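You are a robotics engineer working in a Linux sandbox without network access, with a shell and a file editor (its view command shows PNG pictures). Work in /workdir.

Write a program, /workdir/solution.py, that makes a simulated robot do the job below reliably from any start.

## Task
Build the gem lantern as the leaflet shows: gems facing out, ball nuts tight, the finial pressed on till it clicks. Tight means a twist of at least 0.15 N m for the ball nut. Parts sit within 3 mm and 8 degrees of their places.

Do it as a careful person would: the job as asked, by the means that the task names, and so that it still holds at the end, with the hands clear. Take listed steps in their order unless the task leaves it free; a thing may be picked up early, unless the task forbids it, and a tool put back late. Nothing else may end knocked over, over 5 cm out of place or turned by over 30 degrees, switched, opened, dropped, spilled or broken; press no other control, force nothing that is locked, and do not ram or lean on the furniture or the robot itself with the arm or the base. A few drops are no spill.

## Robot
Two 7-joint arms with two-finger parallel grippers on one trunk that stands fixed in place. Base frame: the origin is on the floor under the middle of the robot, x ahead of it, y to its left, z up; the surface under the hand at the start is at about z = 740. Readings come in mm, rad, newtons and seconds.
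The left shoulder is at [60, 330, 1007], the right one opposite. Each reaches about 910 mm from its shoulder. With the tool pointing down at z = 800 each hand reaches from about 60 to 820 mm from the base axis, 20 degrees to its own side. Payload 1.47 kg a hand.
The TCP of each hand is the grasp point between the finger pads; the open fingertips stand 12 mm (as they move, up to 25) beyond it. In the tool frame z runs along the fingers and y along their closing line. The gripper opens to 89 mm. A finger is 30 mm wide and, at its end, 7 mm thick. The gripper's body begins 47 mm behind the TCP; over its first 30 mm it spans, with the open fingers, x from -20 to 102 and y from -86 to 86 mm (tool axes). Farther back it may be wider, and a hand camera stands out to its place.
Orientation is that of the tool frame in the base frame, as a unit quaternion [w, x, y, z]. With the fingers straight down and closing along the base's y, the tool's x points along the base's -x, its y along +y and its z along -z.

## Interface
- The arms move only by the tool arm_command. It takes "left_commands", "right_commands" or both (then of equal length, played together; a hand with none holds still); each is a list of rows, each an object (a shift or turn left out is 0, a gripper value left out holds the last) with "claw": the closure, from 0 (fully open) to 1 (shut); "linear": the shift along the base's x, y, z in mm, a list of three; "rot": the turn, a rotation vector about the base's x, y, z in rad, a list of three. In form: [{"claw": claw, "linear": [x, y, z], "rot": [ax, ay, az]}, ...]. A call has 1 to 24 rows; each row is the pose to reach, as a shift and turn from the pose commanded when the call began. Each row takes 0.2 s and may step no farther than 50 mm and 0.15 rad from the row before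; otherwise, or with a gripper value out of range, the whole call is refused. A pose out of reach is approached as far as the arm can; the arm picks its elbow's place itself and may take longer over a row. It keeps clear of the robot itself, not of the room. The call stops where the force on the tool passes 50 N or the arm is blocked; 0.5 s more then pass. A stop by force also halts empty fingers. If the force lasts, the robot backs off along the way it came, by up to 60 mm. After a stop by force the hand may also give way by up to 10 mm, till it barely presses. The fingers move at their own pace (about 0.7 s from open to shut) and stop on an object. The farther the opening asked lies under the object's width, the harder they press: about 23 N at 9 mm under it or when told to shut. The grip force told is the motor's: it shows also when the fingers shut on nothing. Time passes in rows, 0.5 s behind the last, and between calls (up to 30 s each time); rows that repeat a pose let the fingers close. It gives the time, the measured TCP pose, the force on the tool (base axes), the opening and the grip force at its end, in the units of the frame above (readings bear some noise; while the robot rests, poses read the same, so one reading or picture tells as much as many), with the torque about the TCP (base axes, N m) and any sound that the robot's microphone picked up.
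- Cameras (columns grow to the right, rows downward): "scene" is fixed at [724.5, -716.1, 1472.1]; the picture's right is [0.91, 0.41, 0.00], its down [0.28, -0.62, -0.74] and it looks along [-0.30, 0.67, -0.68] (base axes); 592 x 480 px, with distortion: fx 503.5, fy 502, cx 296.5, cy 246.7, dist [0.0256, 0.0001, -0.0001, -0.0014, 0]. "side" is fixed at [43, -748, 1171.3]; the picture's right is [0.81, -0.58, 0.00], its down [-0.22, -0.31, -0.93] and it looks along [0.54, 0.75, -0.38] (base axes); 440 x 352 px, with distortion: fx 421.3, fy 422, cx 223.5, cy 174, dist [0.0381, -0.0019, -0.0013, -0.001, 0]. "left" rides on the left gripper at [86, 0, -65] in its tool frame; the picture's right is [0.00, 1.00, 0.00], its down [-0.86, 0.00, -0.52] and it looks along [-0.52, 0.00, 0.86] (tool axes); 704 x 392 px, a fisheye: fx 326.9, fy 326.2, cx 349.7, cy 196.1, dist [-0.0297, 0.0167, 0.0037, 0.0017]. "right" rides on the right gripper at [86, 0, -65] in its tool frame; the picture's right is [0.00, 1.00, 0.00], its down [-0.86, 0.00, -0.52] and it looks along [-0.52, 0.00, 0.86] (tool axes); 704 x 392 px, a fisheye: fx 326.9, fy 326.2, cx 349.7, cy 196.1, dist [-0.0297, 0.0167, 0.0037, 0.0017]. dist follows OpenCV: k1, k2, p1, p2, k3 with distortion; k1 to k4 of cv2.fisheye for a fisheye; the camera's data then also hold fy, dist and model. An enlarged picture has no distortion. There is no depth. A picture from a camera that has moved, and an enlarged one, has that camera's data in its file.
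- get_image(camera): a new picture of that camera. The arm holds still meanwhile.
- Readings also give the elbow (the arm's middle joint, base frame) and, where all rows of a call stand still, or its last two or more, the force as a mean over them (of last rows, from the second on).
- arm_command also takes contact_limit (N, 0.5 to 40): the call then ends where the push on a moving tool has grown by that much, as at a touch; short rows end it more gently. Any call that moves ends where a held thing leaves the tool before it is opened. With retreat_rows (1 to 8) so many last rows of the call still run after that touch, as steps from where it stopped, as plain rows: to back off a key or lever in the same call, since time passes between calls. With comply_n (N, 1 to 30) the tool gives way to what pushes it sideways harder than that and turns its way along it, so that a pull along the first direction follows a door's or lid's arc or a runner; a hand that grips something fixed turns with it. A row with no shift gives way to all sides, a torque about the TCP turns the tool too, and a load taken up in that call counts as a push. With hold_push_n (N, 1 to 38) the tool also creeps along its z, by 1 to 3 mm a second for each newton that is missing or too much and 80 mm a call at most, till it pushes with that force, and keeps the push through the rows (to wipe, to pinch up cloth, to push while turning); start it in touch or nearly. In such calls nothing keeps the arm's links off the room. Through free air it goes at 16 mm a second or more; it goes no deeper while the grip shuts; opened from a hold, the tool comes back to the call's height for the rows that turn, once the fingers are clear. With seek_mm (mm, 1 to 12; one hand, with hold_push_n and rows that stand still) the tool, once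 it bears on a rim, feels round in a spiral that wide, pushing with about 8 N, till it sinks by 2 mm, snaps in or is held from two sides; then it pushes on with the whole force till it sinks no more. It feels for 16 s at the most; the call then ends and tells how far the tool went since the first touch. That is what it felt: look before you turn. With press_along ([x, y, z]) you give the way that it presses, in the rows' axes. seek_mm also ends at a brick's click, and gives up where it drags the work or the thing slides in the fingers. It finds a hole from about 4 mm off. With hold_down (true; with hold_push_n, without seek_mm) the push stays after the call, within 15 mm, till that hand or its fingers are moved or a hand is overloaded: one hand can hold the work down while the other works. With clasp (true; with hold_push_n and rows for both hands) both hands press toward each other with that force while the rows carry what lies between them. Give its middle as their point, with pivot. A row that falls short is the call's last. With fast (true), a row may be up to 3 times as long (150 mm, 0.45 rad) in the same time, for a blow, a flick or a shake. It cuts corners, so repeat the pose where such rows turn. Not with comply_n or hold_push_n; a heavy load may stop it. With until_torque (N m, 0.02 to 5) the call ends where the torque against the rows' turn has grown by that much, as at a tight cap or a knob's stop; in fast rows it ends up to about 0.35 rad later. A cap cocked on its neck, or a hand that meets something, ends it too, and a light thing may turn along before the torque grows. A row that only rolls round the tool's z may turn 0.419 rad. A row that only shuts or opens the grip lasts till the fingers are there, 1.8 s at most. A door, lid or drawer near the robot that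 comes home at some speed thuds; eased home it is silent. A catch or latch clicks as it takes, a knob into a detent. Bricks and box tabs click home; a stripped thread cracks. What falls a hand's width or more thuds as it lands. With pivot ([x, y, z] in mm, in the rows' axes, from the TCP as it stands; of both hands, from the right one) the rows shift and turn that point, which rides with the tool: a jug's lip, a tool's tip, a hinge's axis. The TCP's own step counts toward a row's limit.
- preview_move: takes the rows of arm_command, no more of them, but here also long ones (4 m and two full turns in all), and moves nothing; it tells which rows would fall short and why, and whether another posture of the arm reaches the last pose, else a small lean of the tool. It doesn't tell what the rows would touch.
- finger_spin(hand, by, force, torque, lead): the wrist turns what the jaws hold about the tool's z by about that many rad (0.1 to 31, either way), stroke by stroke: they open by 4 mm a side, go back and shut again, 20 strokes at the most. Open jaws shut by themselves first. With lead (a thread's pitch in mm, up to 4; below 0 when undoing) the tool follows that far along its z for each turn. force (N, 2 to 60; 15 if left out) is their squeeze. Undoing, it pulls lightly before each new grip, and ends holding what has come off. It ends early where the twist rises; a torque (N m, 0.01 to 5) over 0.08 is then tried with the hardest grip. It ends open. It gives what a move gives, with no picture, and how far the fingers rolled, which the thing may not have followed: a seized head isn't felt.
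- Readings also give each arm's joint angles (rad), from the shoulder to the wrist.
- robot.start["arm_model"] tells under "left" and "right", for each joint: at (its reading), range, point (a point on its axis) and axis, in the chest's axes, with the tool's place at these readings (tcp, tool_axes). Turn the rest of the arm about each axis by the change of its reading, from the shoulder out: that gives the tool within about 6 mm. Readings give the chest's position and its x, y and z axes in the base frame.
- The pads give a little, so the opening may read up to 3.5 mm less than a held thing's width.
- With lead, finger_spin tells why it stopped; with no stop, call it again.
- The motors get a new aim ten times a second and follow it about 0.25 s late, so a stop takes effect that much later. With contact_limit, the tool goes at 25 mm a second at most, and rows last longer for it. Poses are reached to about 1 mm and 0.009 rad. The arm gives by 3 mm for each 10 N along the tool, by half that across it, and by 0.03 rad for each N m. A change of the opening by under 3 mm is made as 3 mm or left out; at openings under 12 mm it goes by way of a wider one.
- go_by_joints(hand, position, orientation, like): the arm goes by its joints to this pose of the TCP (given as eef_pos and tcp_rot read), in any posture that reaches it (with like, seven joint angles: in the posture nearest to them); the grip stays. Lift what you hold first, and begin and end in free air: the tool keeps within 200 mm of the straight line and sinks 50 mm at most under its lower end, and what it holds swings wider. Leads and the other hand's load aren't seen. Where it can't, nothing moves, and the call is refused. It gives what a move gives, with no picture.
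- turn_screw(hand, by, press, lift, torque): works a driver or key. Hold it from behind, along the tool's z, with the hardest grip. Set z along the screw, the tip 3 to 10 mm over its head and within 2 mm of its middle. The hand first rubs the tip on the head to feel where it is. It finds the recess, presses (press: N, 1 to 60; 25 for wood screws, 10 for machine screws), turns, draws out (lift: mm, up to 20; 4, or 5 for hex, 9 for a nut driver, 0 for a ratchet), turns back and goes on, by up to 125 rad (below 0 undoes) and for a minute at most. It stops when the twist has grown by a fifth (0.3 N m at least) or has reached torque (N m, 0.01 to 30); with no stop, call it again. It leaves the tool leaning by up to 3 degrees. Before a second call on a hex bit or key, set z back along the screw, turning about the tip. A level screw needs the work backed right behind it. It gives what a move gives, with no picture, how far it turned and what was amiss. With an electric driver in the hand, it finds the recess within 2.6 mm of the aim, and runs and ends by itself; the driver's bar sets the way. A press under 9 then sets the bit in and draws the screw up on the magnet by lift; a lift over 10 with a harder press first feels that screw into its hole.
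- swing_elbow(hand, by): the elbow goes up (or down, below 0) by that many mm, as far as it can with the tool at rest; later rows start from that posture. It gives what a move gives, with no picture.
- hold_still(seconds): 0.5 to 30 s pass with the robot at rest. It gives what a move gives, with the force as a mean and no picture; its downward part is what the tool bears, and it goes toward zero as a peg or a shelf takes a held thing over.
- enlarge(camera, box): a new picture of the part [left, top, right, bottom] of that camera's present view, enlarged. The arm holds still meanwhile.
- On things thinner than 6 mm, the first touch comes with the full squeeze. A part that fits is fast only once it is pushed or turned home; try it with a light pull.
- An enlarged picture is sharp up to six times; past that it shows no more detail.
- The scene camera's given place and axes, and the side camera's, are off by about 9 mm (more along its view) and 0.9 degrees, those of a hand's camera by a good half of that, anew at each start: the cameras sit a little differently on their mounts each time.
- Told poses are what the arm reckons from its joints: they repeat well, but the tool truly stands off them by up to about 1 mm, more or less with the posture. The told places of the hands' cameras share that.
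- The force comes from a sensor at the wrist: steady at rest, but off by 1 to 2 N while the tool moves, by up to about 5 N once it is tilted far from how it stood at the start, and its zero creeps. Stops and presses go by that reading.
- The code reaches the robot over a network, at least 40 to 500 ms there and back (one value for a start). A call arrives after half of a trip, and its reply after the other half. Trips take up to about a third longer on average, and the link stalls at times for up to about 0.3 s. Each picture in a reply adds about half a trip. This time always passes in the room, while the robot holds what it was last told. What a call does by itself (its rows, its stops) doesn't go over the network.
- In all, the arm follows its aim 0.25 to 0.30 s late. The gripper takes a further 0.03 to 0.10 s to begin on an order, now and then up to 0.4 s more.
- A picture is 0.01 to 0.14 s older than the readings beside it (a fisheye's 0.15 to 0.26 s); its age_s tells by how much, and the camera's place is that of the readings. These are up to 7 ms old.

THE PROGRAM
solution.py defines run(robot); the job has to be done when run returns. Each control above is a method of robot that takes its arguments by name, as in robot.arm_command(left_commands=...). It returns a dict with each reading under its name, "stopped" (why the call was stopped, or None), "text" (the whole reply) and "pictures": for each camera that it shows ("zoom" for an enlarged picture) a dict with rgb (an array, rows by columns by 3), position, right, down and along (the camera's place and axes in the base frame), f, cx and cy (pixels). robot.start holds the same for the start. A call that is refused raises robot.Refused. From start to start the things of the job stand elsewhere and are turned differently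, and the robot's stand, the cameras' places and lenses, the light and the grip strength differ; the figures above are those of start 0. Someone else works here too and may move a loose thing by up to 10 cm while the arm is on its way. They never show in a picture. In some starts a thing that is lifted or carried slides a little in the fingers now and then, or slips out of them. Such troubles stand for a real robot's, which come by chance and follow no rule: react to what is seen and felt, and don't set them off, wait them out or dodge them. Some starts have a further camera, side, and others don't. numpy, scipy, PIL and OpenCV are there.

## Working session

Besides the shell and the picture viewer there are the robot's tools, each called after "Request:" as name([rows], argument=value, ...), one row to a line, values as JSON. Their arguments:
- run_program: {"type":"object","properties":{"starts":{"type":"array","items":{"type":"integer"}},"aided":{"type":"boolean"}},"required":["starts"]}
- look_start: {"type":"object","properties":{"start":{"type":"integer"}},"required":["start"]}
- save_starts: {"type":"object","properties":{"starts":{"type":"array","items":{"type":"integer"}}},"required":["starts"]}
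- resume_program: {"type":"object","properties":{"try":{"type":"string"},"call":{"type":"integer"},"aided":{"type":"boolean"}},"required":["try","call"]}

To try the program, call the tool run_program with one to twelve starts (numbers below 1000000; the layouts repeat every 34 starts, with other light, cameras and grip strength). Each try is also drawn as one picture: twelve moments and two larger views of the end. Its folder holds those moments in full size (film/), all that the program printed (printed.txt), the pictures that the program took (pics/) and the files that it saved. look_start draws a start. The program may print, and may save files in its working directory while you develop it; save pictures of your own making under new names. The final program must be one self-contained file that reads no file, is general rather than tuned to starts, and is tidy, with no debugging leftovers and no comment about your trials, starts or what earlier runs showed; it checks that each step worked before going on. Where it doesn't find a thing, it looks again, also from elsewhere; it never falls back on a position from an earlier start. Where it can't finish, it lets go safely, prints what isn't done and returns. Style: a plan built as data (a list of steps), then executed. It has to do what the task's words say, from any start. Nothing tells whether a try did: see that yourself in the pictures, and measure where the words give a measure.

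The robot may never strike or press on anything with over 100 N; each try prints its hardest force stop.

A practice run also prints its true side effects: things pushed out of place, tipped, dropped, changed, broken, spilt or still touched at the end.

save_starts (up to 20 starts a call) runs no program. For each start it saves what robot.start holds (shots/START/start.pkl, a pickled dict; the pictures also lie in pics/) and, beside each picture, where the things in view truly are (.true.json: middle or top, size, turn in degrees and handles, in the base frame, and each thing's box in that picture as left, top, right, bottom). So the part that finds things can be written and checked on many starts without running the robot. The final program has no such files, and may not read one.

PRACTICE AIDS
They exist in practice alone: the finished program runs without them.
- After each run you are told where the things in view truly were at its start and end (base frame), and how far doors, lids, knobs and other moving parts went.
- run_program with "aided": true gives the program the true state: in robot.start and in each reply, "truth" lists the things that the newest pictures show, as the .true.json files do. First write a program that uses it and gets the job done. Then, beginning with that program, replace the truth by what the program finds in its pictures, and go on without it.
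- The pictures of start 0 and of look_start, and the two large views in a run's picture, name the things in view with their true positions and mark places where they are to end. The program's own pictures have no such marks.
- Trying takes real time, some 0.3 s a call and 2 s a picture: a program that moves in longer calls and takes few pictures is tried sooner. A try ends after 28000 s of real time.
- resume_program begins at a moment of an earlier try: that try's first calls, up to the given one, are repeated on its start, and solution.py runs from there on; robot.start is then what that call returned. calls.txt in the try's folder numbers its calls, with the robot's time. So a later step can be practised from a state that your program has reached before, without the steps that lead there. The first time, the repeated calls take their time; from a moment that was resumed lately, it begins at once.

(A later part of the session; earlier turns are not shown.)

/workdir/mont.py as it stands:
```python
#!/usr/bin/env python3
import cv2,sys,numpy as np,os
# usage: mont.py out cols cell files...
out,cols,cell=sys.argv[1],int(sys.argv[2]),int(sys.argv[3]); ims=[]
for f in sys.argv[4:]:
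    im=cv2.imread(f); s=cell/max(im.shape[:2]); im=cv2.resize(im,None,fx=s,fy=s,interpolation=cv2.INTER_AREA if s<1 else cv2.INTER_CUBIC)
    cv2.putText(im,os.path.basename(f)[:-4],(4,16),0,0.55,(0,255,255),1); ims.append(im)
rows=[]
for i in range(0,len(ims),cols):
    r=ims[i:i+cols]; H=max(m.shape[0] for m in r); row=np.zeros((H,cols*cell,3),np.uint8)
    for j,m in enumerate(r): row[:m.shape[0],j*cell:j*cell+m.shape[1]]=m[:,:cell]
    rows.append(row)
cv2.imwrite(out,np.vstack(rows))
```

Request:
run_program(starts=[443,444,446,449,452,455,458,461,465,468,471,474])

```text
start 443: the program ran to its end; ended at 1904 s after 834 calls; force stops 0; side effects: none; picture: runs/040_start443/film.png
truly, at the start (base frame, mm): lantern base middle [625.0, 169.0, 804.0], turned -176.0 degrees; grooved post middle [555.0, 433.0, 802.0], turned -65.0 degrees; gem pane middle [559.0, 309.0, 793.0], turned -90.0 degrees; grooved post middle [601.0, 455.0, 802.0], turned -65.0 degrees; gem pane middle [607.0, 309.0, 793.0], turned -90.0 degrees; grooved post middle [648.0, 477.0, 802.0], turned -65.0 degrees; gem pane middle [703.0, 308.0, 793.0], turned -90.0 degrees; grooved post middle [695.0, 499.0, 802.0], turned -65.0 degrees; gem pane middle [655.0, 308.0, 793.0], turned -90.0 degrees; votive holder middle [588.0, -3.0, 756.0], turned 104.0 degrees; votive candle middle [673.0, 55.0, 779.0], turned 56.0 degrees; lantern top middle [444.0, 85.0, 749.0], turned -105.0 degrees; lantern dome middle [429.0, -126.0, 762.0], turned -103.0 degrees; ball nut middle [792.0, -137.0, 752.0], turned 97.0 degrees; ball nut middle [507.0, -128.0, 752.0], turned 19.0 degrees; ball nut middle [630.0, -268.0, 752.0], turned 41.0 degrees
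truly, at the end (base frame, mm): lantern base middle [626.0, 168.0, 804.0], turned -178.0 degrees; grooved post middle [669.0, 214.0, 804.0], turned -87.0 degrees; gem pane middle [625.0, 213.0, 805.0], turned -178.0 degrees; grooved post middle [581.0, 210.0, 804.0], turned -86.0 degrees; gem pane middle [581.0, 166.0, 805.0], turned -88.0 degrees; grooved post middle [584.0, 122.0, 804.0], turned -87.0 degrees; gem pane middle [629.0, 122.0, 805.0], turned 2.0 degrees; grooved post middle [672.0, 126.0, 804.0], turned -86.0 degrees; gem pane middle [672.0, 169.0, 805.0], turned 92.0 degrees; votive holder middle [627.0, 168.0, 774.0], turned 121.0 degrees; votive candle middle [627.0, 167.0, 801.0], turned 103.0 degrees; lantern top middle [627.0, 168.0, 863.0], turned -87.0 degrees; lantern dome middle [627.0, 167.0, 887.0], turned -56.0 degrees; ball nut middle [672.0, 126.0, 871.0], turned 82.0 degrees; ball nut middle [668.0, 214.0, 871.0], turned 36.0 degrees; ball nut middle [584.0, 122.0, 871.0], turned 47.0 degrees
The lantern is built.

start 444: the program ran to its end; ended at 2024 s after 841 calls; force stops 0; side effects: none; picture: runs/040_start444/film.png
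truly, at the start (base frame, mm): lantern base middle [677.0, 54.0, 804.0], turned 118.0 degrees; grooved post middle [543.0, 373.0, 802.0], turned -83.0 degrees; gem pane middle [561.0, 239.0, 793.0], turned -102.0 degrees; grooved post middle [595.0, 379.0, 802.0], turned -83.0 degrees; gem pane middle [608.0, 229.0, 793.0], turned -102.0 degrees; grooved post middle [646.0, 385.0, 802.0], turned -83.0 degrees; gem pane middle [702.0, 209.0, 793.0], turned -102.0 degrees; grooved post middle [698.0, 392.0, 802.0], turned -83.0 degrees; gem pane middle [655.0, 219.0, 793.0], turned -102.0 degrees; votive holder middle [590.0, -254.0, 756.0], turned 146.0 degrees; votive candle middle [660.0, -142.0, 779.0], turned 73.0 degrees; lantern top middle [438.0, -61.0, 749.0], turned -7.0 degrees; lantern dome middle [666.0, -213.0, 762.0], turned -5.0 degrees; ball nut middle [444.0, -164.0, 752.0], turned 8.0 degrees; ball nut middle [521.0, -271.0, 752.0], turned -18.0 degrees; ball nut middle [550.0, 44.0, 752.0], turned 35.0 degrees
truly, at the end (base frame, mm): lantern base middle [624.0, 73.0, 804.0], turned 119.0 degrees; grooved post middle [642.0, 133.0, 804.0], turned -150.0 degrees; gem pane middle [603.0, 113.0, 805.0], turned -151.0 degrees; grooved post middle [565.0, 90.0, 804.0], turned -62.0 degrees; gem pane middle [585.0, 51.0, 805.0], turned -61.0 degrees; grooved post middle [607.0, 12.0, 804.0], turned -151.0 degrees; gem pane middle [647.0, 32.0, 805.0], turned 29.0 degrees; grooved post middle [685.0, 55.0, 804.0], turned -61.0 degrees; gem pane middle [665.0, 95.0, 805.0], turned 119.0 degrees; votive holder middle [625.0, 73.0, 774.0], turned 131.0 degrees; votive candle middle [626.0, 73.0, 801.0], turned 41.0 degrees; lantern top middle [625.0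, 73.0, 863.0], turned 29.0 degrees; lantern dome middle [625.0, 74.0, 887.0], turned 24.0 degrees; ball nut middle [565.0, 90.0, 871.0], turned 22.0 degrees; ball nut middle [607.0, 13.0, 871.0], turned -34.0 degrees; ball nut middle [642.0, 132.0, 871.0], turned 95.0 degrees
The lantern is built.

start 446: the program ran to its end; ended at 2055 s after 897 calls; force stops 0; side effects: none; picture: runs/040_start446/film.png
truly, at the start (base frame, mm): lantern base middle [641.0, 72.0, 804.0], turned 99.0 degrees; grooved post middle [570.0, 389.0, 802.0], turned -60.0 degrees; gem pane middle [459.0, 282.0, 793.0], turned -92.0 degrees; grooved post middle [614.0, 415.0, 802.0], turned -60.0 degrees; gem pane middle [507.0, 280.0, 793.0], turned -92.0 degrees; grooved post middle [659.0, 441.0, 802.0], turned -60.0 degrees; gem pane middle [602.0, 276.0, 793.0], turned -92.0 degrees; grooved post middle [704.0, 467.0, 802.0], turned -60.0 degrees; gem pane middle [555.0, 278.0, 793.0], turned -92.0 degrees; votive holder middle [750.0, -33.0, 756.0], turned 7.0 degrees; votive candle middle [434.0, -196.0, 779.0], turned 21.0 degrees; lantern top middle [493.0, -88.0, 749.0], turned 16.0 degrees; lantern dome middle [649.0, -287.0, 762.0], turned 144.0 degrees; ball nut middle [543.0, -253.0, 752.0], turned 31.0 degrees; ball nut middle [689.0, -149.0, 752.0], turned 21.0 degrees; ball nut middle [679.0, -207.0, 752.0], turned 158.0 degrees
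truly, at the end (base frame, mm): lantern base middle [617.0, 102.0, 804.0], turned 100.0 degrees; grooved post middle [653.0, 153.0, 804.0], turned -80.0 degrees; gem pane middle [626.0, 57.0, 805.0], turned 10.0 degrees; grooved post middle [566.0, 138.0, 804.0], turned -79.0 degrees; gem pane middle [663.0, 110.0, 805.0], turned 100.0 degrees; grooved post middle [581.0, 51.0, 804.0], turned -81.0 degrees; gem pane middle [610.0, 147.0, 805.0], turned -170.0 degrees; grooved post middle [669.0, 66.0, 804.0], turned -80.0 degrees; gem pane middle [573.0, 94.0, 805.0], turned -80.0 degrees; votive holder middle [618.0, 102.0, 774.0], turned 47.0 degrees; votive candle middle [618.0, 102.0, 801.0], turned 63.0 degrees; lantern top middle [618.0, 102.0, 863.0], turned 100.0 degrees; lantern dome middle [617.0, 102.0, 887.0], turned -176.0 degrees; ball nut middle [653.0, 153.0, 871.0], turned 87.0 degrees; ball nut middle [581.0, 51.0, 871.0], turned -3.0 degrees; ball nut middle [566.0, 138.0, 871.0], turned 158.0 degrees
The lantern is built.

start 449: the program ran to its end; ended at 2106 s after 848 calls; force stops 0; side effects: none; picture: runs/040_start449/film.png
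truly, at the start (base frame, mm): lantern base middle [294.0, 76.0, 804.0], turned -76.0 degrees; grooved post middle [284.0, 419.0, 802.0], turned -104.0 degrees; gem pane middle [318.0, 262.0, 793.0], turned -97.0 degrees; grooved post middle [334.0, 407.0, 802.0], turned -104.0 degrees; gem pane middle [365.0, 255.0, 793.0], turned -97.0 degrees; grooved post middle [384.0, 394.0, 802.0], turned -104.0 degrees; gem pane middle [460.0, 243.0, 793.0], turned -97.0 degrees; grooved post middle [435.0, 382.0, 802.0], turned -104.0 degrees; gem pane middle [413.0, 249.0, 793.0], turned -97.0 degrees; votive holder middle [531.0, -187.0, 756.0], turned 45.0 degrees; votive candle middle [476.0, -290.0, 779.0], turned -99.0 degrees; lantern top middle [376.0, -126.0, 749.0], turned 76.0 degrees; lantern dome middle [332.0, -273.0, 762.0], turned 111.0 degrees; ball nut middle [654.0, -134.0, 752.0], turned 158.0 degrees; ball nut middle [516.0, 92.0, 752.0], turned 168.0 degrees; ball nut middle [461.0, 91.0, 752.0], turned 10.0 degrees
truly, at the end (base frame, mm): lantern base middle [293.0, 78.0, 804.0], turned -75.0 degrees; grooved post middle [347.0, 47.0, 804.0], turned -164.0 degrees; gem pane middle [305.0, 34.0, 805.0], turned 15.0 degrees; grooved post middle [261.0, 24.0, 804.0], turned -78.0 degrees; gem pane middle [337.0, 89.0, 805.0], turned 105.0 degrees; grooved post middle [239.0, 109.0, 804.0], turned -75.0 degrees; gem pane middle [282.0, 121.0, 805.0], turned -165.0 degrees; grooved post middle [324.0, 131.0, 804.0], turned -75.0 degrees; gem pane middle [250.0, 66.0, 805.0], turned -75.0 degrees; votive holder middle [293.0, 79.0, 774.0], turned 90.0 degrees; votive candle middle [293.0, 79.0, 801.0], turned -54.0 degrees; lantern top middle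 [293.0, 78.0, 863.0], turned 105.0 degrees; lantern dome middle [293.0, 77.0, 887.0], turned 140.0 degrees; ball nut middle [346.0, 47.0, 871.0], turned 142.0 degrees; ball nut middle [324.0, 132.0, 871.0], turned 139.0 degrees; ball nut middle [239.0, 109.0, 871.0], turned -20.0 degrees
The lantern is built.

start 452: the program ran to its end; ended at 2162 s after 904 calls; force stops 0; side effects: none; picture: runs/040_start452/film.png
truly, at the start (base frame, mm): lantern base middle [587.0, 54.0, 804.0], turned -106.0 degrees; grooved post middle [465.0, 371.0, 802.0], turned -77.0 degrees; gem pane middle [457.0, 238.0, 793.0], turned -102.0 degrees; grooved post middle [515.0, 383.0, 802.0], turned -77.0 degrees; gem pane middle [504.0, 228.0, 793.0], turned -102.0 degrees; grooved post middle [566.0, 394.0, 802.0], turned -77.0 degrees; gem pane middle [598.0, 207.0, 793.0], turned -102.0 degrees; grooved post middle [616.0, 406.0, 802.0], turned -77.0 degrees; gem pane middle [551.0, 218.0, 793.0], turned -102.0 degrees; votive holder middle [418.0, 3.0, 756.0], turned -153.0 degrees; votive candle middle [724.0, 22.0, 779.0], turned -127.0 degrees; lantern top middle [468.0, -155.0, 749.0], turned -90.0 degrees; lantern dome middle [457.0, -310.0, 762.0], turned -95.0 degrees; ball nut middle [375.0, -297.0, 752.0], turned -108.0 degrees; ball nut middle [686.0, -69.0, 752.0], turned -65.0 degrees; ball nut middle [571.0, -242.0, 752.0], turned 137.0 degrees
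truly, at the end (base frame, mm): lantern base middle [587.0, 53.0, 804.0], turned -106.0 degrees; grooved post middle [556.0, 107.0, 804.0], turned -14.0 degrees; gem pane middle [544.0, 65.0, 805.0], turned -106.0 degrees; grooved post middle [533.0, 23.0, 804.0], turned -105.0 degrees; gem pane middle [575.0, 9.0, 805.0], turned -16.0 degrees; grooved post middle [618.0, -1.0, 804.0], turned -16.0 degrees; gem pane middle [631.0, 41.0, 805.0], turned 74.0 degrees; grooved post middle [641.0, 83.0, 804.0], turned -16.0 degrees; gem pane middle [599.0, 96.0, 805.0], turned 164.0 degrees; votive holder middle [586.0, 53.0, 774.0], turned -109.0 degrees; votive candle middle [587.0, 53.0, 801.0], turned -38.0 degrees; lantern top middle [587.0, 53.0, 863.0], turned -16.0 degrees; lantern dome middle [588.0, 53.0, 887.0], turned -81.0 degrees; ball nut middle [641.0, 84.0, 871.0], turned -93.0 degrees; ball nut middle [617.0, -1.0, 871.0], turned -111.0 degrees; ball nut middle [556.0, 107.0, 871.0], turned 135.0 degrees
While trying to fit a nut: the nut slipped out of the fingers.
The lantern is built.

start 455: the program ran to its end; ended at 2126 s after 841 calls; force stops 0; side effects: none; picture: runs/040_start455/film.png
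truly, at the start (base frame, mm): lantern base middle [493.0, 51.0, 804.0], turned -46.0 degrees; grooved post middle [409.0, 347.0, 802.0], turned -73.0 degrees; gem pane middle [406.0, 242.0, 793.0], turned -106.0 degrees; grooved post middle [459.0, 363.0, 802.0], turned -73.0 degrees; gem pane middle [452.0, 228.0, 793.0], turned -106.0 degrees; grooved post middle [508.0, 378.0, 802.0], turned -73.0 degrees; gem pane middle [544.0, 201.0, 793.0], turned -106.0 degrees; grooved post middle [558.0, 393.0, 802.0], turned -73.0 degrees; gem pane middle [498.0, 215.0, 793.0], turned -106.0 degrees; votive holder middle [581.0, -82.0, 756.0], turned 18.0 degrees; votive candle middle [538.0, -242.0, 779.0], turned -92.0 degrees; lantern top middle [398.0, -196.0, 749.0], turned -32.0 degrees; lantern dome middle [661.0, -359.0, 762.0], turned 99.0 degrees; ball nut middle [480.0, -338.0, 752.0], turned 81.0 degrees; ball nut middle [516.0, -77.0, 752.0], turned 16.0 degrees; ball nut middle [461.0, -408.0, 752.0], turned 19.0 degrees
truly, at the end (base frame, mm): lantern base middle [493.0, 51.0, 804.0], turned -47.0 degrees; grooved post middle [431.0, 52.0, 804.0], turned -47.0 degrees; gem pane middle [462.0, 83.0, 805.0], turned -137.0 degrees; grooved post middle [495.0, 113.0, 804.0], turned -46.0 degrees; gem pane middle [526.0, 81.0, 805.0], turned 133.0 degrees; grooved post middle [491.0, -12.0, 804.0], turned -48.0 degrees; gem pane middle [524.0, 17.0, 805.0], turned 43.0 degrees; grooved post middle [555.0, 48.0, 804.0], turned -46.0 degrees; gem pane middle [460.0, 19.0, 805.0], turned -47.0 degrees; votive holder middle [493.0, 50.0, 774.0], turned 17.0 degrees; votive candle middle [493.0, 50.0, 801.0], turned -93.0 degrees; lantern top middle [493.0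, 50.0, 863.0], turned 43.0 degrees; lantern dome middle [493.0, 50.0, 887.0], turned 127.0 degrees; ball nut middle [491.0, -12.0, 871.0], turned 82.0 degrees; ball nut middle [555.0, 49.0, 871.0], turned 59.0 degrees; ball nut middle [494.0, 113.0, 871.0], turned 34.0 degrees
The lantern is built.

start 458: the program ran to its end; ended at 2018 s after 822 calls; force stops 0; side effects: none; picture: runs/040_start458/film.png
truly, at the start (base frame, mm): lantern base middle [506.0, 114.0, 804.0], turned 68.0 degrees; grooved post middle [470.0, 514.0, 802.0], turned -128.0 degrees; gem pane middle [468.0, 308.0, 793.0], turned -88.0 degrees; grooved post middle [511.0, 482.0, 802.0], turned -128.0 degrees; gem pane middle [516.0, 310.0, 793.0], turned -88.0 degrees; grooved post middle [551.0, 450.0, 802.0], turned -128.0 degrees; gem pane middle [612.0, 313.0, 793.0], turned -88.0 degrees; grooved post middle [592.0, 418.0, 802.0], turned -128.0 degrees; gem pane middle [564.0, 311.0, 793.0], turned -88.0 degrees; votive holder middle [620.0, -195.0, 756.0], turned -111.0 degrees; votive candle middle [707.0, -204.0, 779.0], turned 113.0 degrees; lantern top middle [463.0, -92.0, 749.0], turned 31.0 degrees; lantern dome middle [438.0, -241.0, 762.0], turned 119.0 degrees; ball nut middle [380.0, 57.0, 752.0], turned -169.0 degrees; ball nut middle [579.0, -24.0, 752.0], turned -169.0 degrees; ball nut middle [647.0, 146.0, 752.0], turned 33.0 degrees
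truly, at the end (base frame, mm): lantern base middle [507.0, 112.0, 804.0], turned 67.0 degrees; grooved post middle [565.0, 134.0, 804.0], turned -112.0 degrees; gem pane middle [548.0, 93.0, 805.0], turned 66.0 degrees; grooved post middle [530.0, 53.0, 804.0], turned -24.0 degrees; gem pane middle [489.0, 69.0, 805.0], turned -24.0 degrees; grooved post middle [448.0, 89.0, 804.0], turned -24.0 degrees; gem pane middle [465.0, 129.0, 805.0], turned -114.0 degrees; grooved post middle [484.0, 169.0, 804.0], turned -25.0 degrees; gem pane middle [525.0, 152.0, 805.0], turned 157.0 degrees; votive holder middle [507.0, 112.0, 774.0], turned -90.0 degrees; votive candle middle [507.0, 112.0, 801.0], turned 135.0 degrees; lantern top middle [507.0, 111.0, 863.0], turned 67.0 degrees; lantern dome middle [507.0, 111.0, 887.0], turned 141.0 degrees; ball nut middle [530.0, 54.0, 871.0], turned -148.0 degrees; ball nut middle [449.0, 89.0, 871.0], turned 146.0 degrees; ball nut middle [484.0, 170.0, 871.0], turned 5.0 degrees
The lantern is built.

start 461: the program ran to its end; ended at 1902 s after 837 calls; force stops 0; side effects: none; picture: runs/040_start461/film.png
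truly, at the start (base frame, mm): lantern base middle [584.0, 161.0, 804.0], turned 12.0 degrees; grooved post middle [412.0, 454.0, 802.0], turned -74.0 degrees; gem pane middle [493.0, 310.0, 793.0], turned -84.0 degrees; grooved post middle [462.0, 468.0, 802.0], turned -74.0 degrees; gem pane middle [541.0, 316.0, 793.0], turned -84.0 degrees; grooved post middle [512.0, 483.0, 802.0], turned -74.0 degrees; gem pane middle [637.0, 326.0, 793.0], turned -84.0 degrees; grooved post middle [562.0, 498.0, 802.0], turned -74.0 degrees; gem pane middle [589.0, 321.0, 793.0], turned -84.0 degrees; votive holder middle [434.0, 156.0, 756.0], turned 52.0 degrees; votive candle middle [391.0, -133.0, 779.0], turned -61.0 degrees; lantern top middle [527.0, -55.0, 749.0], turned 33.0 degrees; lantern dome middle [804.0, -266.0, 762.0], turned 40.0 degrees; ball nut middle [722.0, -170.0, 752.0], turned 0.0 degrees; ball nut middle [574.0, -209.0, 752.0], turned 104.0 degrees; ball nut middle [639.0, -90.0, 752.0], turned -49.0 degrees
truly, at the end (base frame, mm): lantern base middle [585.0, 161.0, 804.0], turned 12.0 degrees; grooved post middle [637.0, 127.0, 804.0], turned -78.0 degrees; gem pane middle [595.0, 117.0, 805.0], turned 12.0 degrees; grooved post middle [551.0, 109.0, 804.0], turned -79.0 degrees; gem pane middle [630.0, 170.0, 805.0], turned 102.0 degrees; grooved post middle [619.0, 213.0, 804.0], turned -78.0 degrees; gem pane middle [576.0, 206.0, 805.0], turned -168.0 degrees; grooved post middle [533.0, 195.0, 804.0], turned -77.0 degrees; gem pane middle [541.0, 151.0, 805.0], turned -78.0 degrees; votive holder middle [585.0, 161.0, 774.0], turned 64.0 degrees; votive candle middle [586.0, 161.0, 801.0], turned -19.0 degrees; lantern top middle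 [585.0, 161.0, 863.0], turned 102.0 degrees; lantern dome middle [586.0, 160.0, 887.0], turned 66.0 degrees; ball nut middle [637.0, 127.0, 871.0], turned -1.0 degrees; ball nut middle [551.0, 109.0, 871.0], turned 91.0 degrees; ball nut middle [532.0, 195.0, 871.0], turned -11.0 degrees
The lantern is built.

start 465: the program ran to its end; ended at 2396 s after 1063 calls; force stops 0; side effects: none; picture: runs/040_start465/film.png
truly, at the start (base frame, mm): lantern base middle [645.0, 0.0, 804.0], turned -162.0 degrees; grooved post middle [590.0, 283.0, 802.0], turned -90.0 degrees; gem pane middle [523.0, 190.0, 793.0], turned -109.0 degrees; grooved post middle [642.0, 283.0, 802.0], turned -90.0 degrees; gem pane middle [569.0, 174.0, 793.0], turned -109.0 degrees; grooved post middle [693.0, 283.0, 802.0], turned -90.0 degrees; gem pane middle [660.0, 144.0, 793.0], turned -109.0 degrees; grooved post middle [745.0, 283.0, 802.0], turned -90.0 degrees; gem pane middle [614.0, 159.0, 793.0], turned -109.0 degrees; votive holder middle [662.0, -137.0, 756.0], turned 23.0 degrees; votive candle middle [717.0, -308.0, 779.0], turned -7.0 degrees; lantern top middle [499.0, -232.0, 749.0], turned -173.0 degrees; lantern dome middle [624.0, -322.0, 762.0], turned -39.0 degrees; ball nut middle [840.0, -430.0, 752.0], turned 159.0 degrees; ball nut middle [697.0, -221.0, 752.0], turned -157.0 degrees; ball nut middle [516.0, -358.0, 752.0], turned 127.0 degrees
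truly, at the end (base frame, mm): lantern base middle [569.0, 14.0, 804.0], turned -161.0 degrees; grooved post middle [597.0, 70.0, 804.0], turned -70.0 degrees; gem pane middle [584.0, -30.0, 805.0], turned -161.0 degrees; grooved post middle [513.0, 41.0, 804.0], turned -71.0 degrees; gem pane middle [526.0, -1.0, 805.0], turned -72.0 degrees; grooved post middle [541.0, -42.0, 804.0], turned -72.0 degrees; gem pane middle [555.0, 57.0, 805.0], turned -161.0 degrees; grooved post middle [625.0, -14.0, 804.0], turned -161.0 degrees; gem pane middle [612.0, 29.0, 805.0], turned 109.0 degrees; votive holder middle [570.0, 14.0, 774.0], turned -24.0 degrees; votive candle middle [570.0, 14.0, 801.0], turned -34.0 degrees; lantern top middle [569.0, 14.0, 863.0], turned -161.0 degrees; lantern dome middle [570.0, 15.0, 887.0], turned -57.0 degrees; ball nut middle [625.0, -13.0, 871.0], turned 116.0 degrees; ball nut middle [541.0, -42.0, 871.0], turned 178.0 degrees; ball nut middle [597.0, 70.0, 871.0], turned 124.0 degrees
While trying to fit a pane: the pane slipped out of the fingers.
While trying to fit a top: the top slipped out of the fingers.
While trying to fit a dome: the dome slipped out of the fingers.
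The lantern is built.

start 468: the program ran to its end; ended at 1931 s after 784 calls; force stops 0; side effects: none; picture: runs/040_start468/film.png
truly, at the start (base frame, mm): lantern base middle [499.0, -8.0, 804.0], turned 144.0 degrees; grooved post middle [514.0, 280.0, 802.0], turned -100.0 degrees; gem pane middle [515.0, 146.0, 793.0], turned -86.0 degrees; grooved post middle [566.0, 271.0, 802.0], turned -100.0 degrees; gem pane middle [563.0, 149.0, 793.0], turned -86.0 degrees; grooved post middle [617.0, 263.0, 802.0], turned -100.0 degrees; gem pane middle [659.0, 156.0, 793.0], turned -86.0 degrees; grooved post middle [668.0, 254.0, 802.0], turned -100.0 degrees; gem pane middle [611.0, 153.0, 793.0], turned -86.0 degrees; votive holder middle [720.0, -271.0, 756.0], turned 12.0 degrees; votive candle middle [647.0, -282.0, 779.0], turned 87.0 degrees; lantern top middle [465.0, -200.0, 749.0], turned -138.0 degrees; lantern dome middle [511.0, -330.0, 762.0], turned 4.0 degrees; ball nut middle [761.0, -415.0, 752.0], turned 179.0 degrees; ball nut middle [592.0, -145.0, 752.0], turned 135.0 degrees; ball nut middle [666.0, -355.0, 752.0], turned -1.0 degrees
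truly, at the end (base frame, mm): lantern base middle [499.0, -9.0, 804.0], turned 145.0 degrees; grooved post middle [437.0, -20.0, 804.0], turned -126.0 degrees; gem pane middle [536.0, -36.0, 805.0], turned 55.0 degrees; grooved post middle [489.0, 52.0, 804.0], turned -35.0 degrees; gem pane middle [473.0, -47.0, 805.0], turned -35.0 degrees; grooved post middle [509.0, -71.0, 804.0], turned -35.0 degrees; gem pane middle [462.0, 17.0, 805.0], turned -125.0 degrees; grooved post middle [560.0, 1.0, 804.0], turned -35.0 degrees; gem pane middle [526.0, 28.0, 805.0], turned 144.0 degrees; votive holder middle [499.0, -9.0, 774.0], turned 7.0 degrees; votive candle middle [500.0, -9.0, 801.0], turned 96.0 degrees; lantern top middle [499.0, -9.0, 863.0], turned -125.0 degrees; lantern dome middle [499.0, -9.0, 887.0], turned 29.0 degrees; ball nut middle [560.0, 1.0, 871.0], turned 115.0 degrees; ball nut middle [488.0, 52.0, 871.0], turned 86.0 degrees; ball nut middle [437.0, -20.0, 871.0], turned -7.0 degrees
The lantern is built.

start 471: the program ran to its end; ended at 2148 s after 934 calls; force stops 0; side effects: none; picture: runs/040_start471/film.png
truly, at the start (base frame, mm): lantern base middle [715.0, 142.0, 804.0], turned -35.0 degrees; grooved post middle [508.0, 458.0, 802.0], turned -81.0 degrees; gem pane middle [568.0, 323.0, 793.0], turned -102.0 degrees; grooved post middle [560.0, 466.0, 802.0], turned -81.0 degrees; gem pane middle [615.0, 313.0, 793.0], turned -102.0 degrees; grooved post middle [611.0, 474.0, 802.0], turned -81.0 degrees; gem pane middle [710.0, 294.0, 793.0], turned -102.0 degrees; grooved post middle [662.0, 482.0, 802.0], turned -81.0 degrees; gem pane middle [663.0, 304.0, 793.0], turned -102.0 degrees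; votive holder middle [826.0, -180.0, 756.0], turned 133.0 degrees; votive candle middle [766.0, 6.0, 779.0], turned -109.0 degrees; lantern top middle [585.0, -92.0, 749.0], turned 3.0 degrees; lantern dome middle [533.0, 72.0, 762.0], turned -139.0 degrees; ball nut middle [571.0, -248.0, 752.0], turned 113.0 degrees; ball nut middle [505.0, -208.0, 752.0], turned -167.0 degrees; ball nut middle [443.0, -176.0, 752.0], turned -150.0 degrees
truly, at the end (base frame, mm): lantern base middle [486.0, 305.0, 812.0], turned 170.0 degrees; grooved post middle [537.0, 341.0, 819.0], turned 168.0 degrees; gem pane middle [529.0, 297.0, 821.0], turned 79.0 degrees; grooved post middle [521.0, 254.0, 819.0], turned 170.0 degrees; gem pane middle [493.0, 350.0, 814.0], turned 170.0 degrees; grooved post middle [451.0, 356.0, 805.0], turned 170.0 degrees; gem pane middle [441.0, 314.0, 806.0], turned -100.0 degrees; grooved post middle [435.0, 269.0, 805.0], turned 80.0 degrees; gem pane middle [477.0, 261.0, 814.0], turned -10.0 degrees; votive holder middle [491.0, 304.0, 783.0], turned 44.0 degrees; votive candle middle [485.0, 304.0, 810.0], turned 89.0 degrees; lantern top middle [476.0, 306.0, 871.0], turned -100.0 degrees; lantern dome middle [533.0, 72.0, 762.0], turned -139.0 degrees; ball nut middle [440.0, 358.0, 873.0], turned 102.0 degrees; ball nut middle [526.0, 343.0, 886.0], turned 24.0 degrees; ball nut middle [510.0, 256.0, 886.0], turned 86.0 degrees
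While trying to tighten a nut: the nut is no longer where it was.
While trying to tighten a nut: the base is no longer where it was.
While trying to tighten a nut: the base is no longer where it was.
While trying to tighten a nut: the base is no longer where it was.
While trying to tighten a nut: the nut slipped out of the fingers.
While trying to tighten a nut: the fingers met something on their way to the nut.
While trying to tighten a nut: the fingers met something on their way to the nut.
While trying to tighten a nut: the fingers met something on their way to the nut.
Not done: tighten a nut; fit a nut; tighten a nut; fit a dome; fit a finial; press home a finial

start 474: the program ran to its end; ended at 2212 s after 1087 calls; force stops 0; side effects: none; picture: runs/040_start474/film.png
truly, at the start (base frame, mm): lantern base middle [660.0, 39.0, 804.0], turned -55.0 degrees; grooved post middle [525.0, 349.0, 802.0], turned -86.0 degrees; gem pane middle [507.0, 227.0, 793.0], turned -101.0 degrees; grooved post middle [577.0, 352.0, 802.0], turned -86.0 degrees; gem pane middle [554.0, 218.0, 793.0], turned -101.0 degrees; grooved post middle [629.0, 356.0, 802.0], turned -86.0 degrees; gem pane middle [648.0, 201.0, 793.0], turned -101.0 degrees; grooved post middle [680.0, 359.0, 802.0], turned -86.0 degrees; gem pane middle [601.0, 210.0, 793.0], turned -101.0 degrees; votive holder middle [522.0, -36.0, 756.0], turned -151.0 degrees; votive candle middle [591.0, -339.0, 779.0], turned -132.0 degrees; lantern top middle [607.0, -203.0, 749.0], turned -24.0 degrees; lantern dome middle [858.0, -294.0, 762.0], turned 36.0 degrees; ball nut middle [788.0, -162.0, 752.0], turned 12.0 degrees; ball nut middle [475.0, -199.0, 752.0], turned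 99.0 degrees; ball nut middle [738.0, -292.0, 752.0], turned 115.0 degrees
truly, at the end (base frame, mm): lantern base middle [590.0, 53.0, 804.0], turned -55.0 degrees; grooved post middle [601.0, 114.0, 804.0], turned -55.0 degrees; gem pane middle [564.0, 89.0, 805.0], turned -145.0 degrees; grooved post middle [529.0, 63.0, 804.0], turned -146.0 degrees; gem pane middle [553.0, 26.0, 805.0], turned -54.0 degrees; grooved post middle [579.0, -9.0, 804.0], turned -57.0 degrees; gem pane middle [617.0, 15.0, 805.0], turned 35.0 degrees; grooved post middle [652.0, 41.0, 804.0], turned -55.0 degrees; gem pane middle [627.0, 79.0, 805.0], turned 125.0 degrees; votive holder middle [591.0, 53.0, 774.0], turned -117.0 degrees; votive candle middle [591.0, 53.0, 801.0], turned -127.0 degrees; lantern top middle [591.0, 53.0, 863.0], turned -55.0 degrees; lantern dome middle [858.0, -294.0, 762.0], turned 36.0 degrees; ball nut middle [754.0, 6.0, 752.0], turned 11.0 degrees; ball nut middle [601.0, 114.0, 871.0], turned 119.0 degrees; ball nut middle [588.0, 1.0, 872.0], turned 124.0 degrees
While trying to fit a nut: the nut slipped out of the fingers.
While trying to fit a nut: the nut slipped out of the fingers.
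While trying to fit a nut: the nut is no longer where it was.
While trying to fit a nut: the nut is not in its place.
While trying to fit a nut: the nut is not seen where the fingers should hold it.
While trying to fit a nut: the nut is not seen where the fingers should hold it.
While trying to fit a nut: the nut did not go in.
While trying to fit a nut: the nut is no longer where it was.
Not done: fit a nut; tighten a nut; fit a nut; tighten a nut; fit a dome; fit a finial; press home a finial
```

```bash
cd /workdir; cat calls.py; ls runs/040_start471; grep -n 'finger_spin' runs/040_start471/calls.txt | cut -c1-330
```

```text
import pickle,sys,glob,numpy as np
from scipy.spatial.transform import Rotation as R
L=pickle.load(open(glob.glob(f'/workdir/runs/{sys.argv[1]}')[0]+'/rec.pkl','rb')); a=int(sys.argv[2]); b=int(sys.argv[3]) if len(sys.argv)>3 else len(L)
for i in range(len(L))[a:b]:
    n,k,r=L[i]
    if isinstance(r,str): print(i,n,'REFUSED',r); continue
    if n=='enlarge': print(i,'look',k['camera']); continue
    if n=='hold_still': continue
    h=k.get('hand') or ('left' if 'left_commands' in k else 'right'); rows=k.get(h+'_commands',[{}])
    M=R.from_quat(np.roll(r[h+'_tcp_rot'],-1)).as_matrix()
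    print(i,r['t'],h[0],n[:6] if n!='arm_command' else len(rows),{q:v for q,v in k.items() if 'commands' not in q and q!='hand'} or '',np.round(rows[-1].get('linear',[rows[-1].get('claw',0)]),1).tolist(),r[h+'_eef_pos'],'yaw %d tilt %d'%(np.degrees(np.arctan2(-M[0,1],M[1,1])),np.degrees(np.arccos(min(1,-M[2,2])))),'F',r[h+'_ft_force'],'w',r[h+'_gripper_width'],(r['stopped'] or '')[:110])
calls.txt
film
film.png
pics
printed.txt
solution.py
544:544 1065.2 s finger_spin
556:556 1133.0 s finger_spin
568:568 1186.2 s finger_spin
622:622 1322.4 s finger_spin
634:634 1390.8 s finger_spin
646:646 1445.1 s finger_spin
696:696 1583.2 s finger_spin
708:708 1651.3 s finger_spin
```

View /workdir/runs/040_start471/film.png

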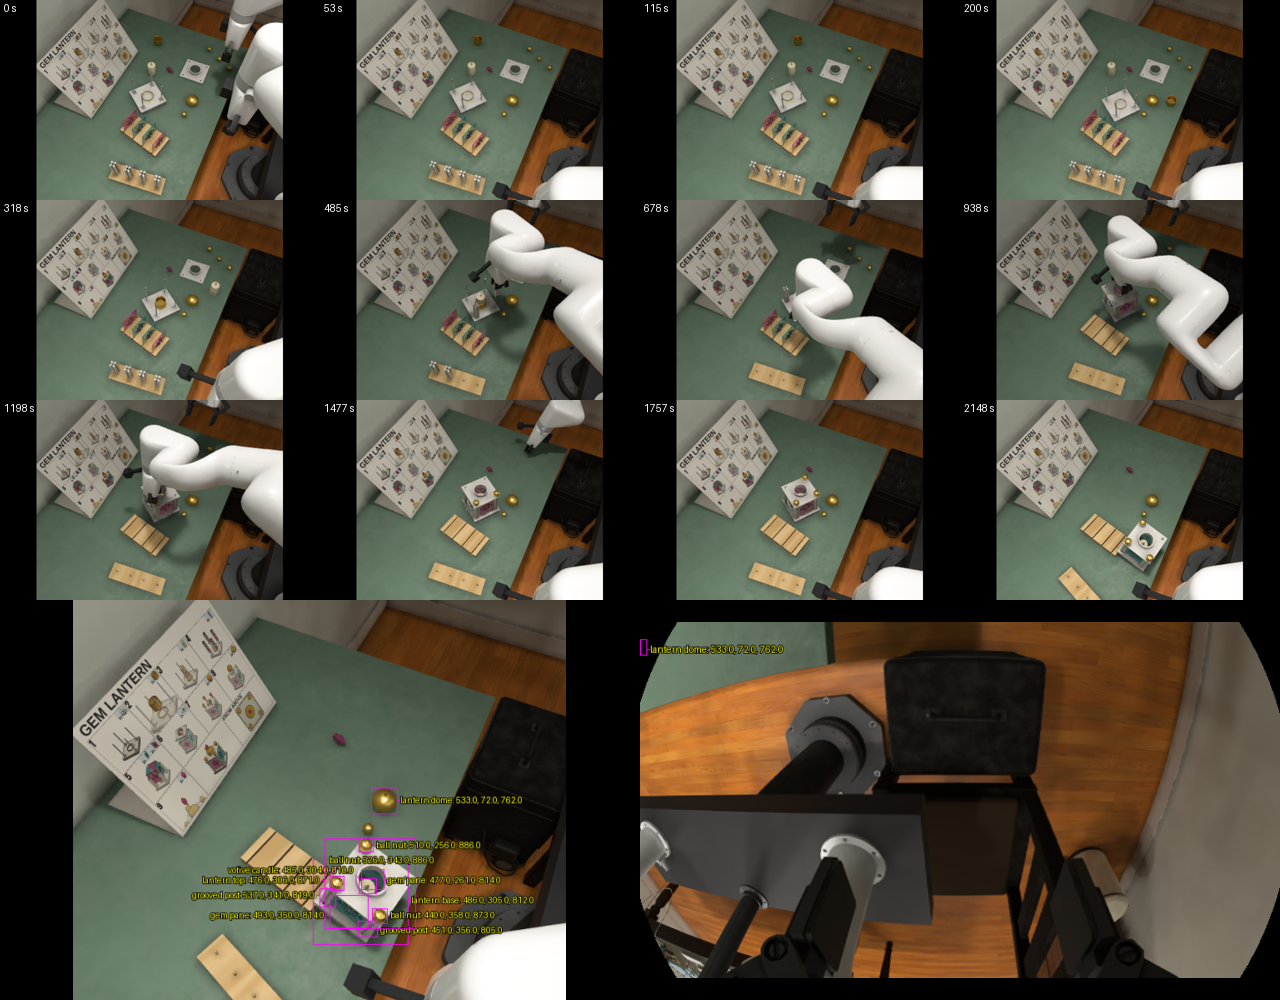

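```bash
cd /workdir; sed -n 690,800p runs/040_start471/calls.txt | awk '{printf "%s %s %s | ", $1,$2,substr($4,1,4)} END{print ""}'; ls runs/040_start471/pics | sort -n | grep png | tail -110 | tr '\n' ' '; cat runs/040_start471/pics/$(ls runs/040_start471/pics | sort -n | grep json | tail -1); head -3 runs/040_start471/calls.txt
```

```text
690 1526.1 enla | 691 1527.5 arm_ | 692 1529.8 arm_ | 693 1530.9 hold | 694 1531.1 enla | 695 1532.4 arm_ | 696 1583.2 fing | 697 1588.3 arm_ | 698 1590.2 arm_ | 699 1591.1 arm_ | 700 1592.7 arm_ | 701 1593.8 hold | 702 1594.0 enla | 703 1595.3 arm_ | 704 1597.6 arm_ | 705 1598.8 hold | 706 1599.0 enla | 707 1600.4 arm_ | 708 1651.3 fing | 709 1656.4 arm_ | 710 1658.3 arm_ | 711 1659.8 arm_ | 712 1661.3 arm_ | 713 1662.5 hold | 714 1662.6 enla | 715 1668.3 arm_ | 716 1669.2 arm_ | 717 1670.5 arm_ | 718 1671.6 swin | 719 1673.8 arm_ | 720 1674.9 hold | 721 1675.1 enla | 722 1677.1 arm_ | 723 1678.2 hold | 724 1678.4 enla | 725 1680.5 arm_ | 726 1681.7 hold | 727 1681.9 enla | 728 1684.5 arm_ | 729 1685.6 hold | 730 1685.8 enla | 731 1687.7 arm_ | 732 1688.9 hold | 733 1689.1 enla | 734 1691.1 arm_ | 735 1692.3 hold | 736 1692.4 enla | 737 1693.8 swin | 738 1698.1 arm_ | 739 1699.5 arm_ | 740 1701.6 arm_ | 741 1702.8 hold | 742 1702.9 enla | 743 1704.9 arm_ | 744 1706.1 hold | 745 1706.2 enla | 746 1708.3 arm_ | 747 1709.4 hold | 748 1709.6 enla | 749 1712.2 arm_ | 750 1713.3 hold | 751 1713.5 enla | 752 1715.5 arm_ | 753 1716.6 hold | 754 1716.8 enla | 755 1718.8 arm_ | 756 1719.9 hold | 757 1720.1 enla | 758 1721.4 swin | 759 1725.7 arm_ | 760 1756.6 arm_ | 761 1758.6 swin | 762 1763.2 arm_ | 763 1764.3 hold | 764 1764.5 enla | 765 1766.5 arm_ | 766 1767.7 hold | 767 1767.8 enla | 768 1782.7 arm_ | 769 1788.1 arm_ | 770 1790.5 arm_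 | 771 1791.6 hold | 772 1791.8 enla | 773 1793.1 arm_ | 774 1795.4 arm_ | 775 1796.6 hold | 776 1796.7 enla | 777 1798.1 arm_ | 778 1799.4 arm_ | 779 1801.9 arm_ | 780 1803.7 swin | 781 1808.6 arm_ | 782 1809.8 hold | 783 1810.0 enla | 784 1810.2 enla | 785 1817.2 arm_ | 786 1823.1 arm_ | 787 1824.0 arm_ | 788 1825.6 arm_ | 789 1826.7 hold | 790 1826.9 enla | 791 1829.7 arm_ | 792 1830.8 hold | 793 1831.0 enla | 794 1833.2 arm_ | 795 1834.3 hold | 796 1834.5 enla | 797 1837.3 arm_ | 798 1838.4 hold | 799 1838.6 enla | 800 1841.2 arm_ | 
481_zoom.png 484_zoom.png 488_zoom.png 498_zoom.png 499_zoom.png 503_zoom.png 504_zoom.png 516_zoom.png 522_zoom.png 526_zoom.png 533_zoom.png 534_zoom.png 538_zoom.png 539_zoom.png 550_zoom.png 556_zoom.png 560_zoom.png 568_zoom.png 569_zoom.png 574_zoom.png 575_zoom.png 585_zoom.png 589_zoom.png 593_zoom.png 602_zoom.png 606_zoom.png 615_zoom.png 619_zoom.png 624_zoom.png 631_zoom.png 635_zoom.png 642_zoom.png 643_zoom.png 647_zoom.png 648_zoom.png 666_zoom.png 671_zoom.png 675_zoom.png 684_zoom.png 688_zoom.png 697_zoom.png 701_zoom.png 706_zoom.png 711_zoom.png 715_zoom.png 726_zoom.png 727_zoom.png 731_zoom.png 732_zoom.png 741_zoom.png 748_zoom.png 752_zoom.png 761_zoom.png 765_zoom.png 773_zoom.png 781_zoom.png 784_zoom.png 787_zoom.png 790_zoom.png 793_zoom.png 796_zoom.png 802_zoom.png 805_zoom.png 808_zoom.png 811_zoom.png 814_zoom.png 817_zoom.png 825_zoom.png 828_zoom.png 833_zoom.png 837_zoom.png 844_zoom.png 845_zoom.png 851_zoom.png 854_zoom.png 857_zoom.png 860_zoom.png 863_zoom.png 866_zoom.png 874_zoom.png 875_zoom.png 882_zoom.png 885_zoom.png 888_zoom.png 891_zoom.png 894_zoom.png 897_zoom.png 903_zoom.png 904_zoom.png 913_zoom.png 916_zoom.png 919_zoom.png 922_zoom.png 925_zoom.png 928_zoom.png 934_zoom.png 937_zoom.png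 940_zoom.png 943_zoom.png 946_zoom.png 949_zoom.png 955_zoom.png 958_zoom.png 963_zoom.png 972_zoom.png 975_zoom.png 979_zoom.png 987_zoom.png 990_zoom.png 994_zoom.png {"position": [599.3, 204.7, 982.2], "right": [-0.5046, -0.8633, 0.0032], "down": [-0.5975, 0.3519, 0.7205], "along": [-0.6231, 0.3617, -0.6934], "f": 2241.4, "cx": 353.3, "cy": 497.6, "age_s": 0.234}1 0.9 s arm_command
2 2.1 s arm_command
3 3.5 s swing_elbow
```

```bash
cd /workdir; P=runs/040_start471/pics; python3 mont.py tmp/m.png 4 400 $P/748_zoom.png $P/752_zoom.png $P/761_zoom.png $P/765_zoom.png $P/773_zoom.png $P/790_zoom.png $P/793_zoom.png $P/825_zoom.png $P/828_zoom.png $P/833_zoom.png $P/837_zoom.png $P/844_zoom.png; for n in 748 752 761 765 773 825 828 833 837; do cat $P/${n}_zoom.json | cut -c1-90; echo; done
```

```text
{"position": [743.6, 111.4, 1001.5], "right": [0.1798, -0.9837, 0.0028], "down": [-0.8422,

{"position": [742.2, 110.8, 958.4], "right": [0.1796, -0.9838, 0.0027], "down": [-0.8424, 

{"position": [743.9, 110.8, 1003.7], "right": [0.1835, -0.983, 0.0001], "down": [-0.8418, 

{"position": [744.9, 110.5, 959.3], "right": [0.175, -0.9846, 0.0003], "down": [-0.8431, -

{"position": [746.5, 111.6, 1006.1], "right": [0.1814, -0.9834, 0.0014], "down": [-0.8426,

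{"position": [596.5, -8.4, 1033.1], "right": [-0.9711, -0.2387, 0.0041], "down": [-0.202, 

{"position": [677.7, 10.8, 1008.9], "right": [-0.9734, -0.229, -0.0033], "down": [-0.198, 

{"position": [700.9, 167.5, 998.3], "right": [0.8556, -0.5175, 0.005], "down": [-0.446, -0

{"position": [702.3, 170.0, 954.3], "right": [0.8555, -0.5178, -0.0001], "down": [-0.442, 
```

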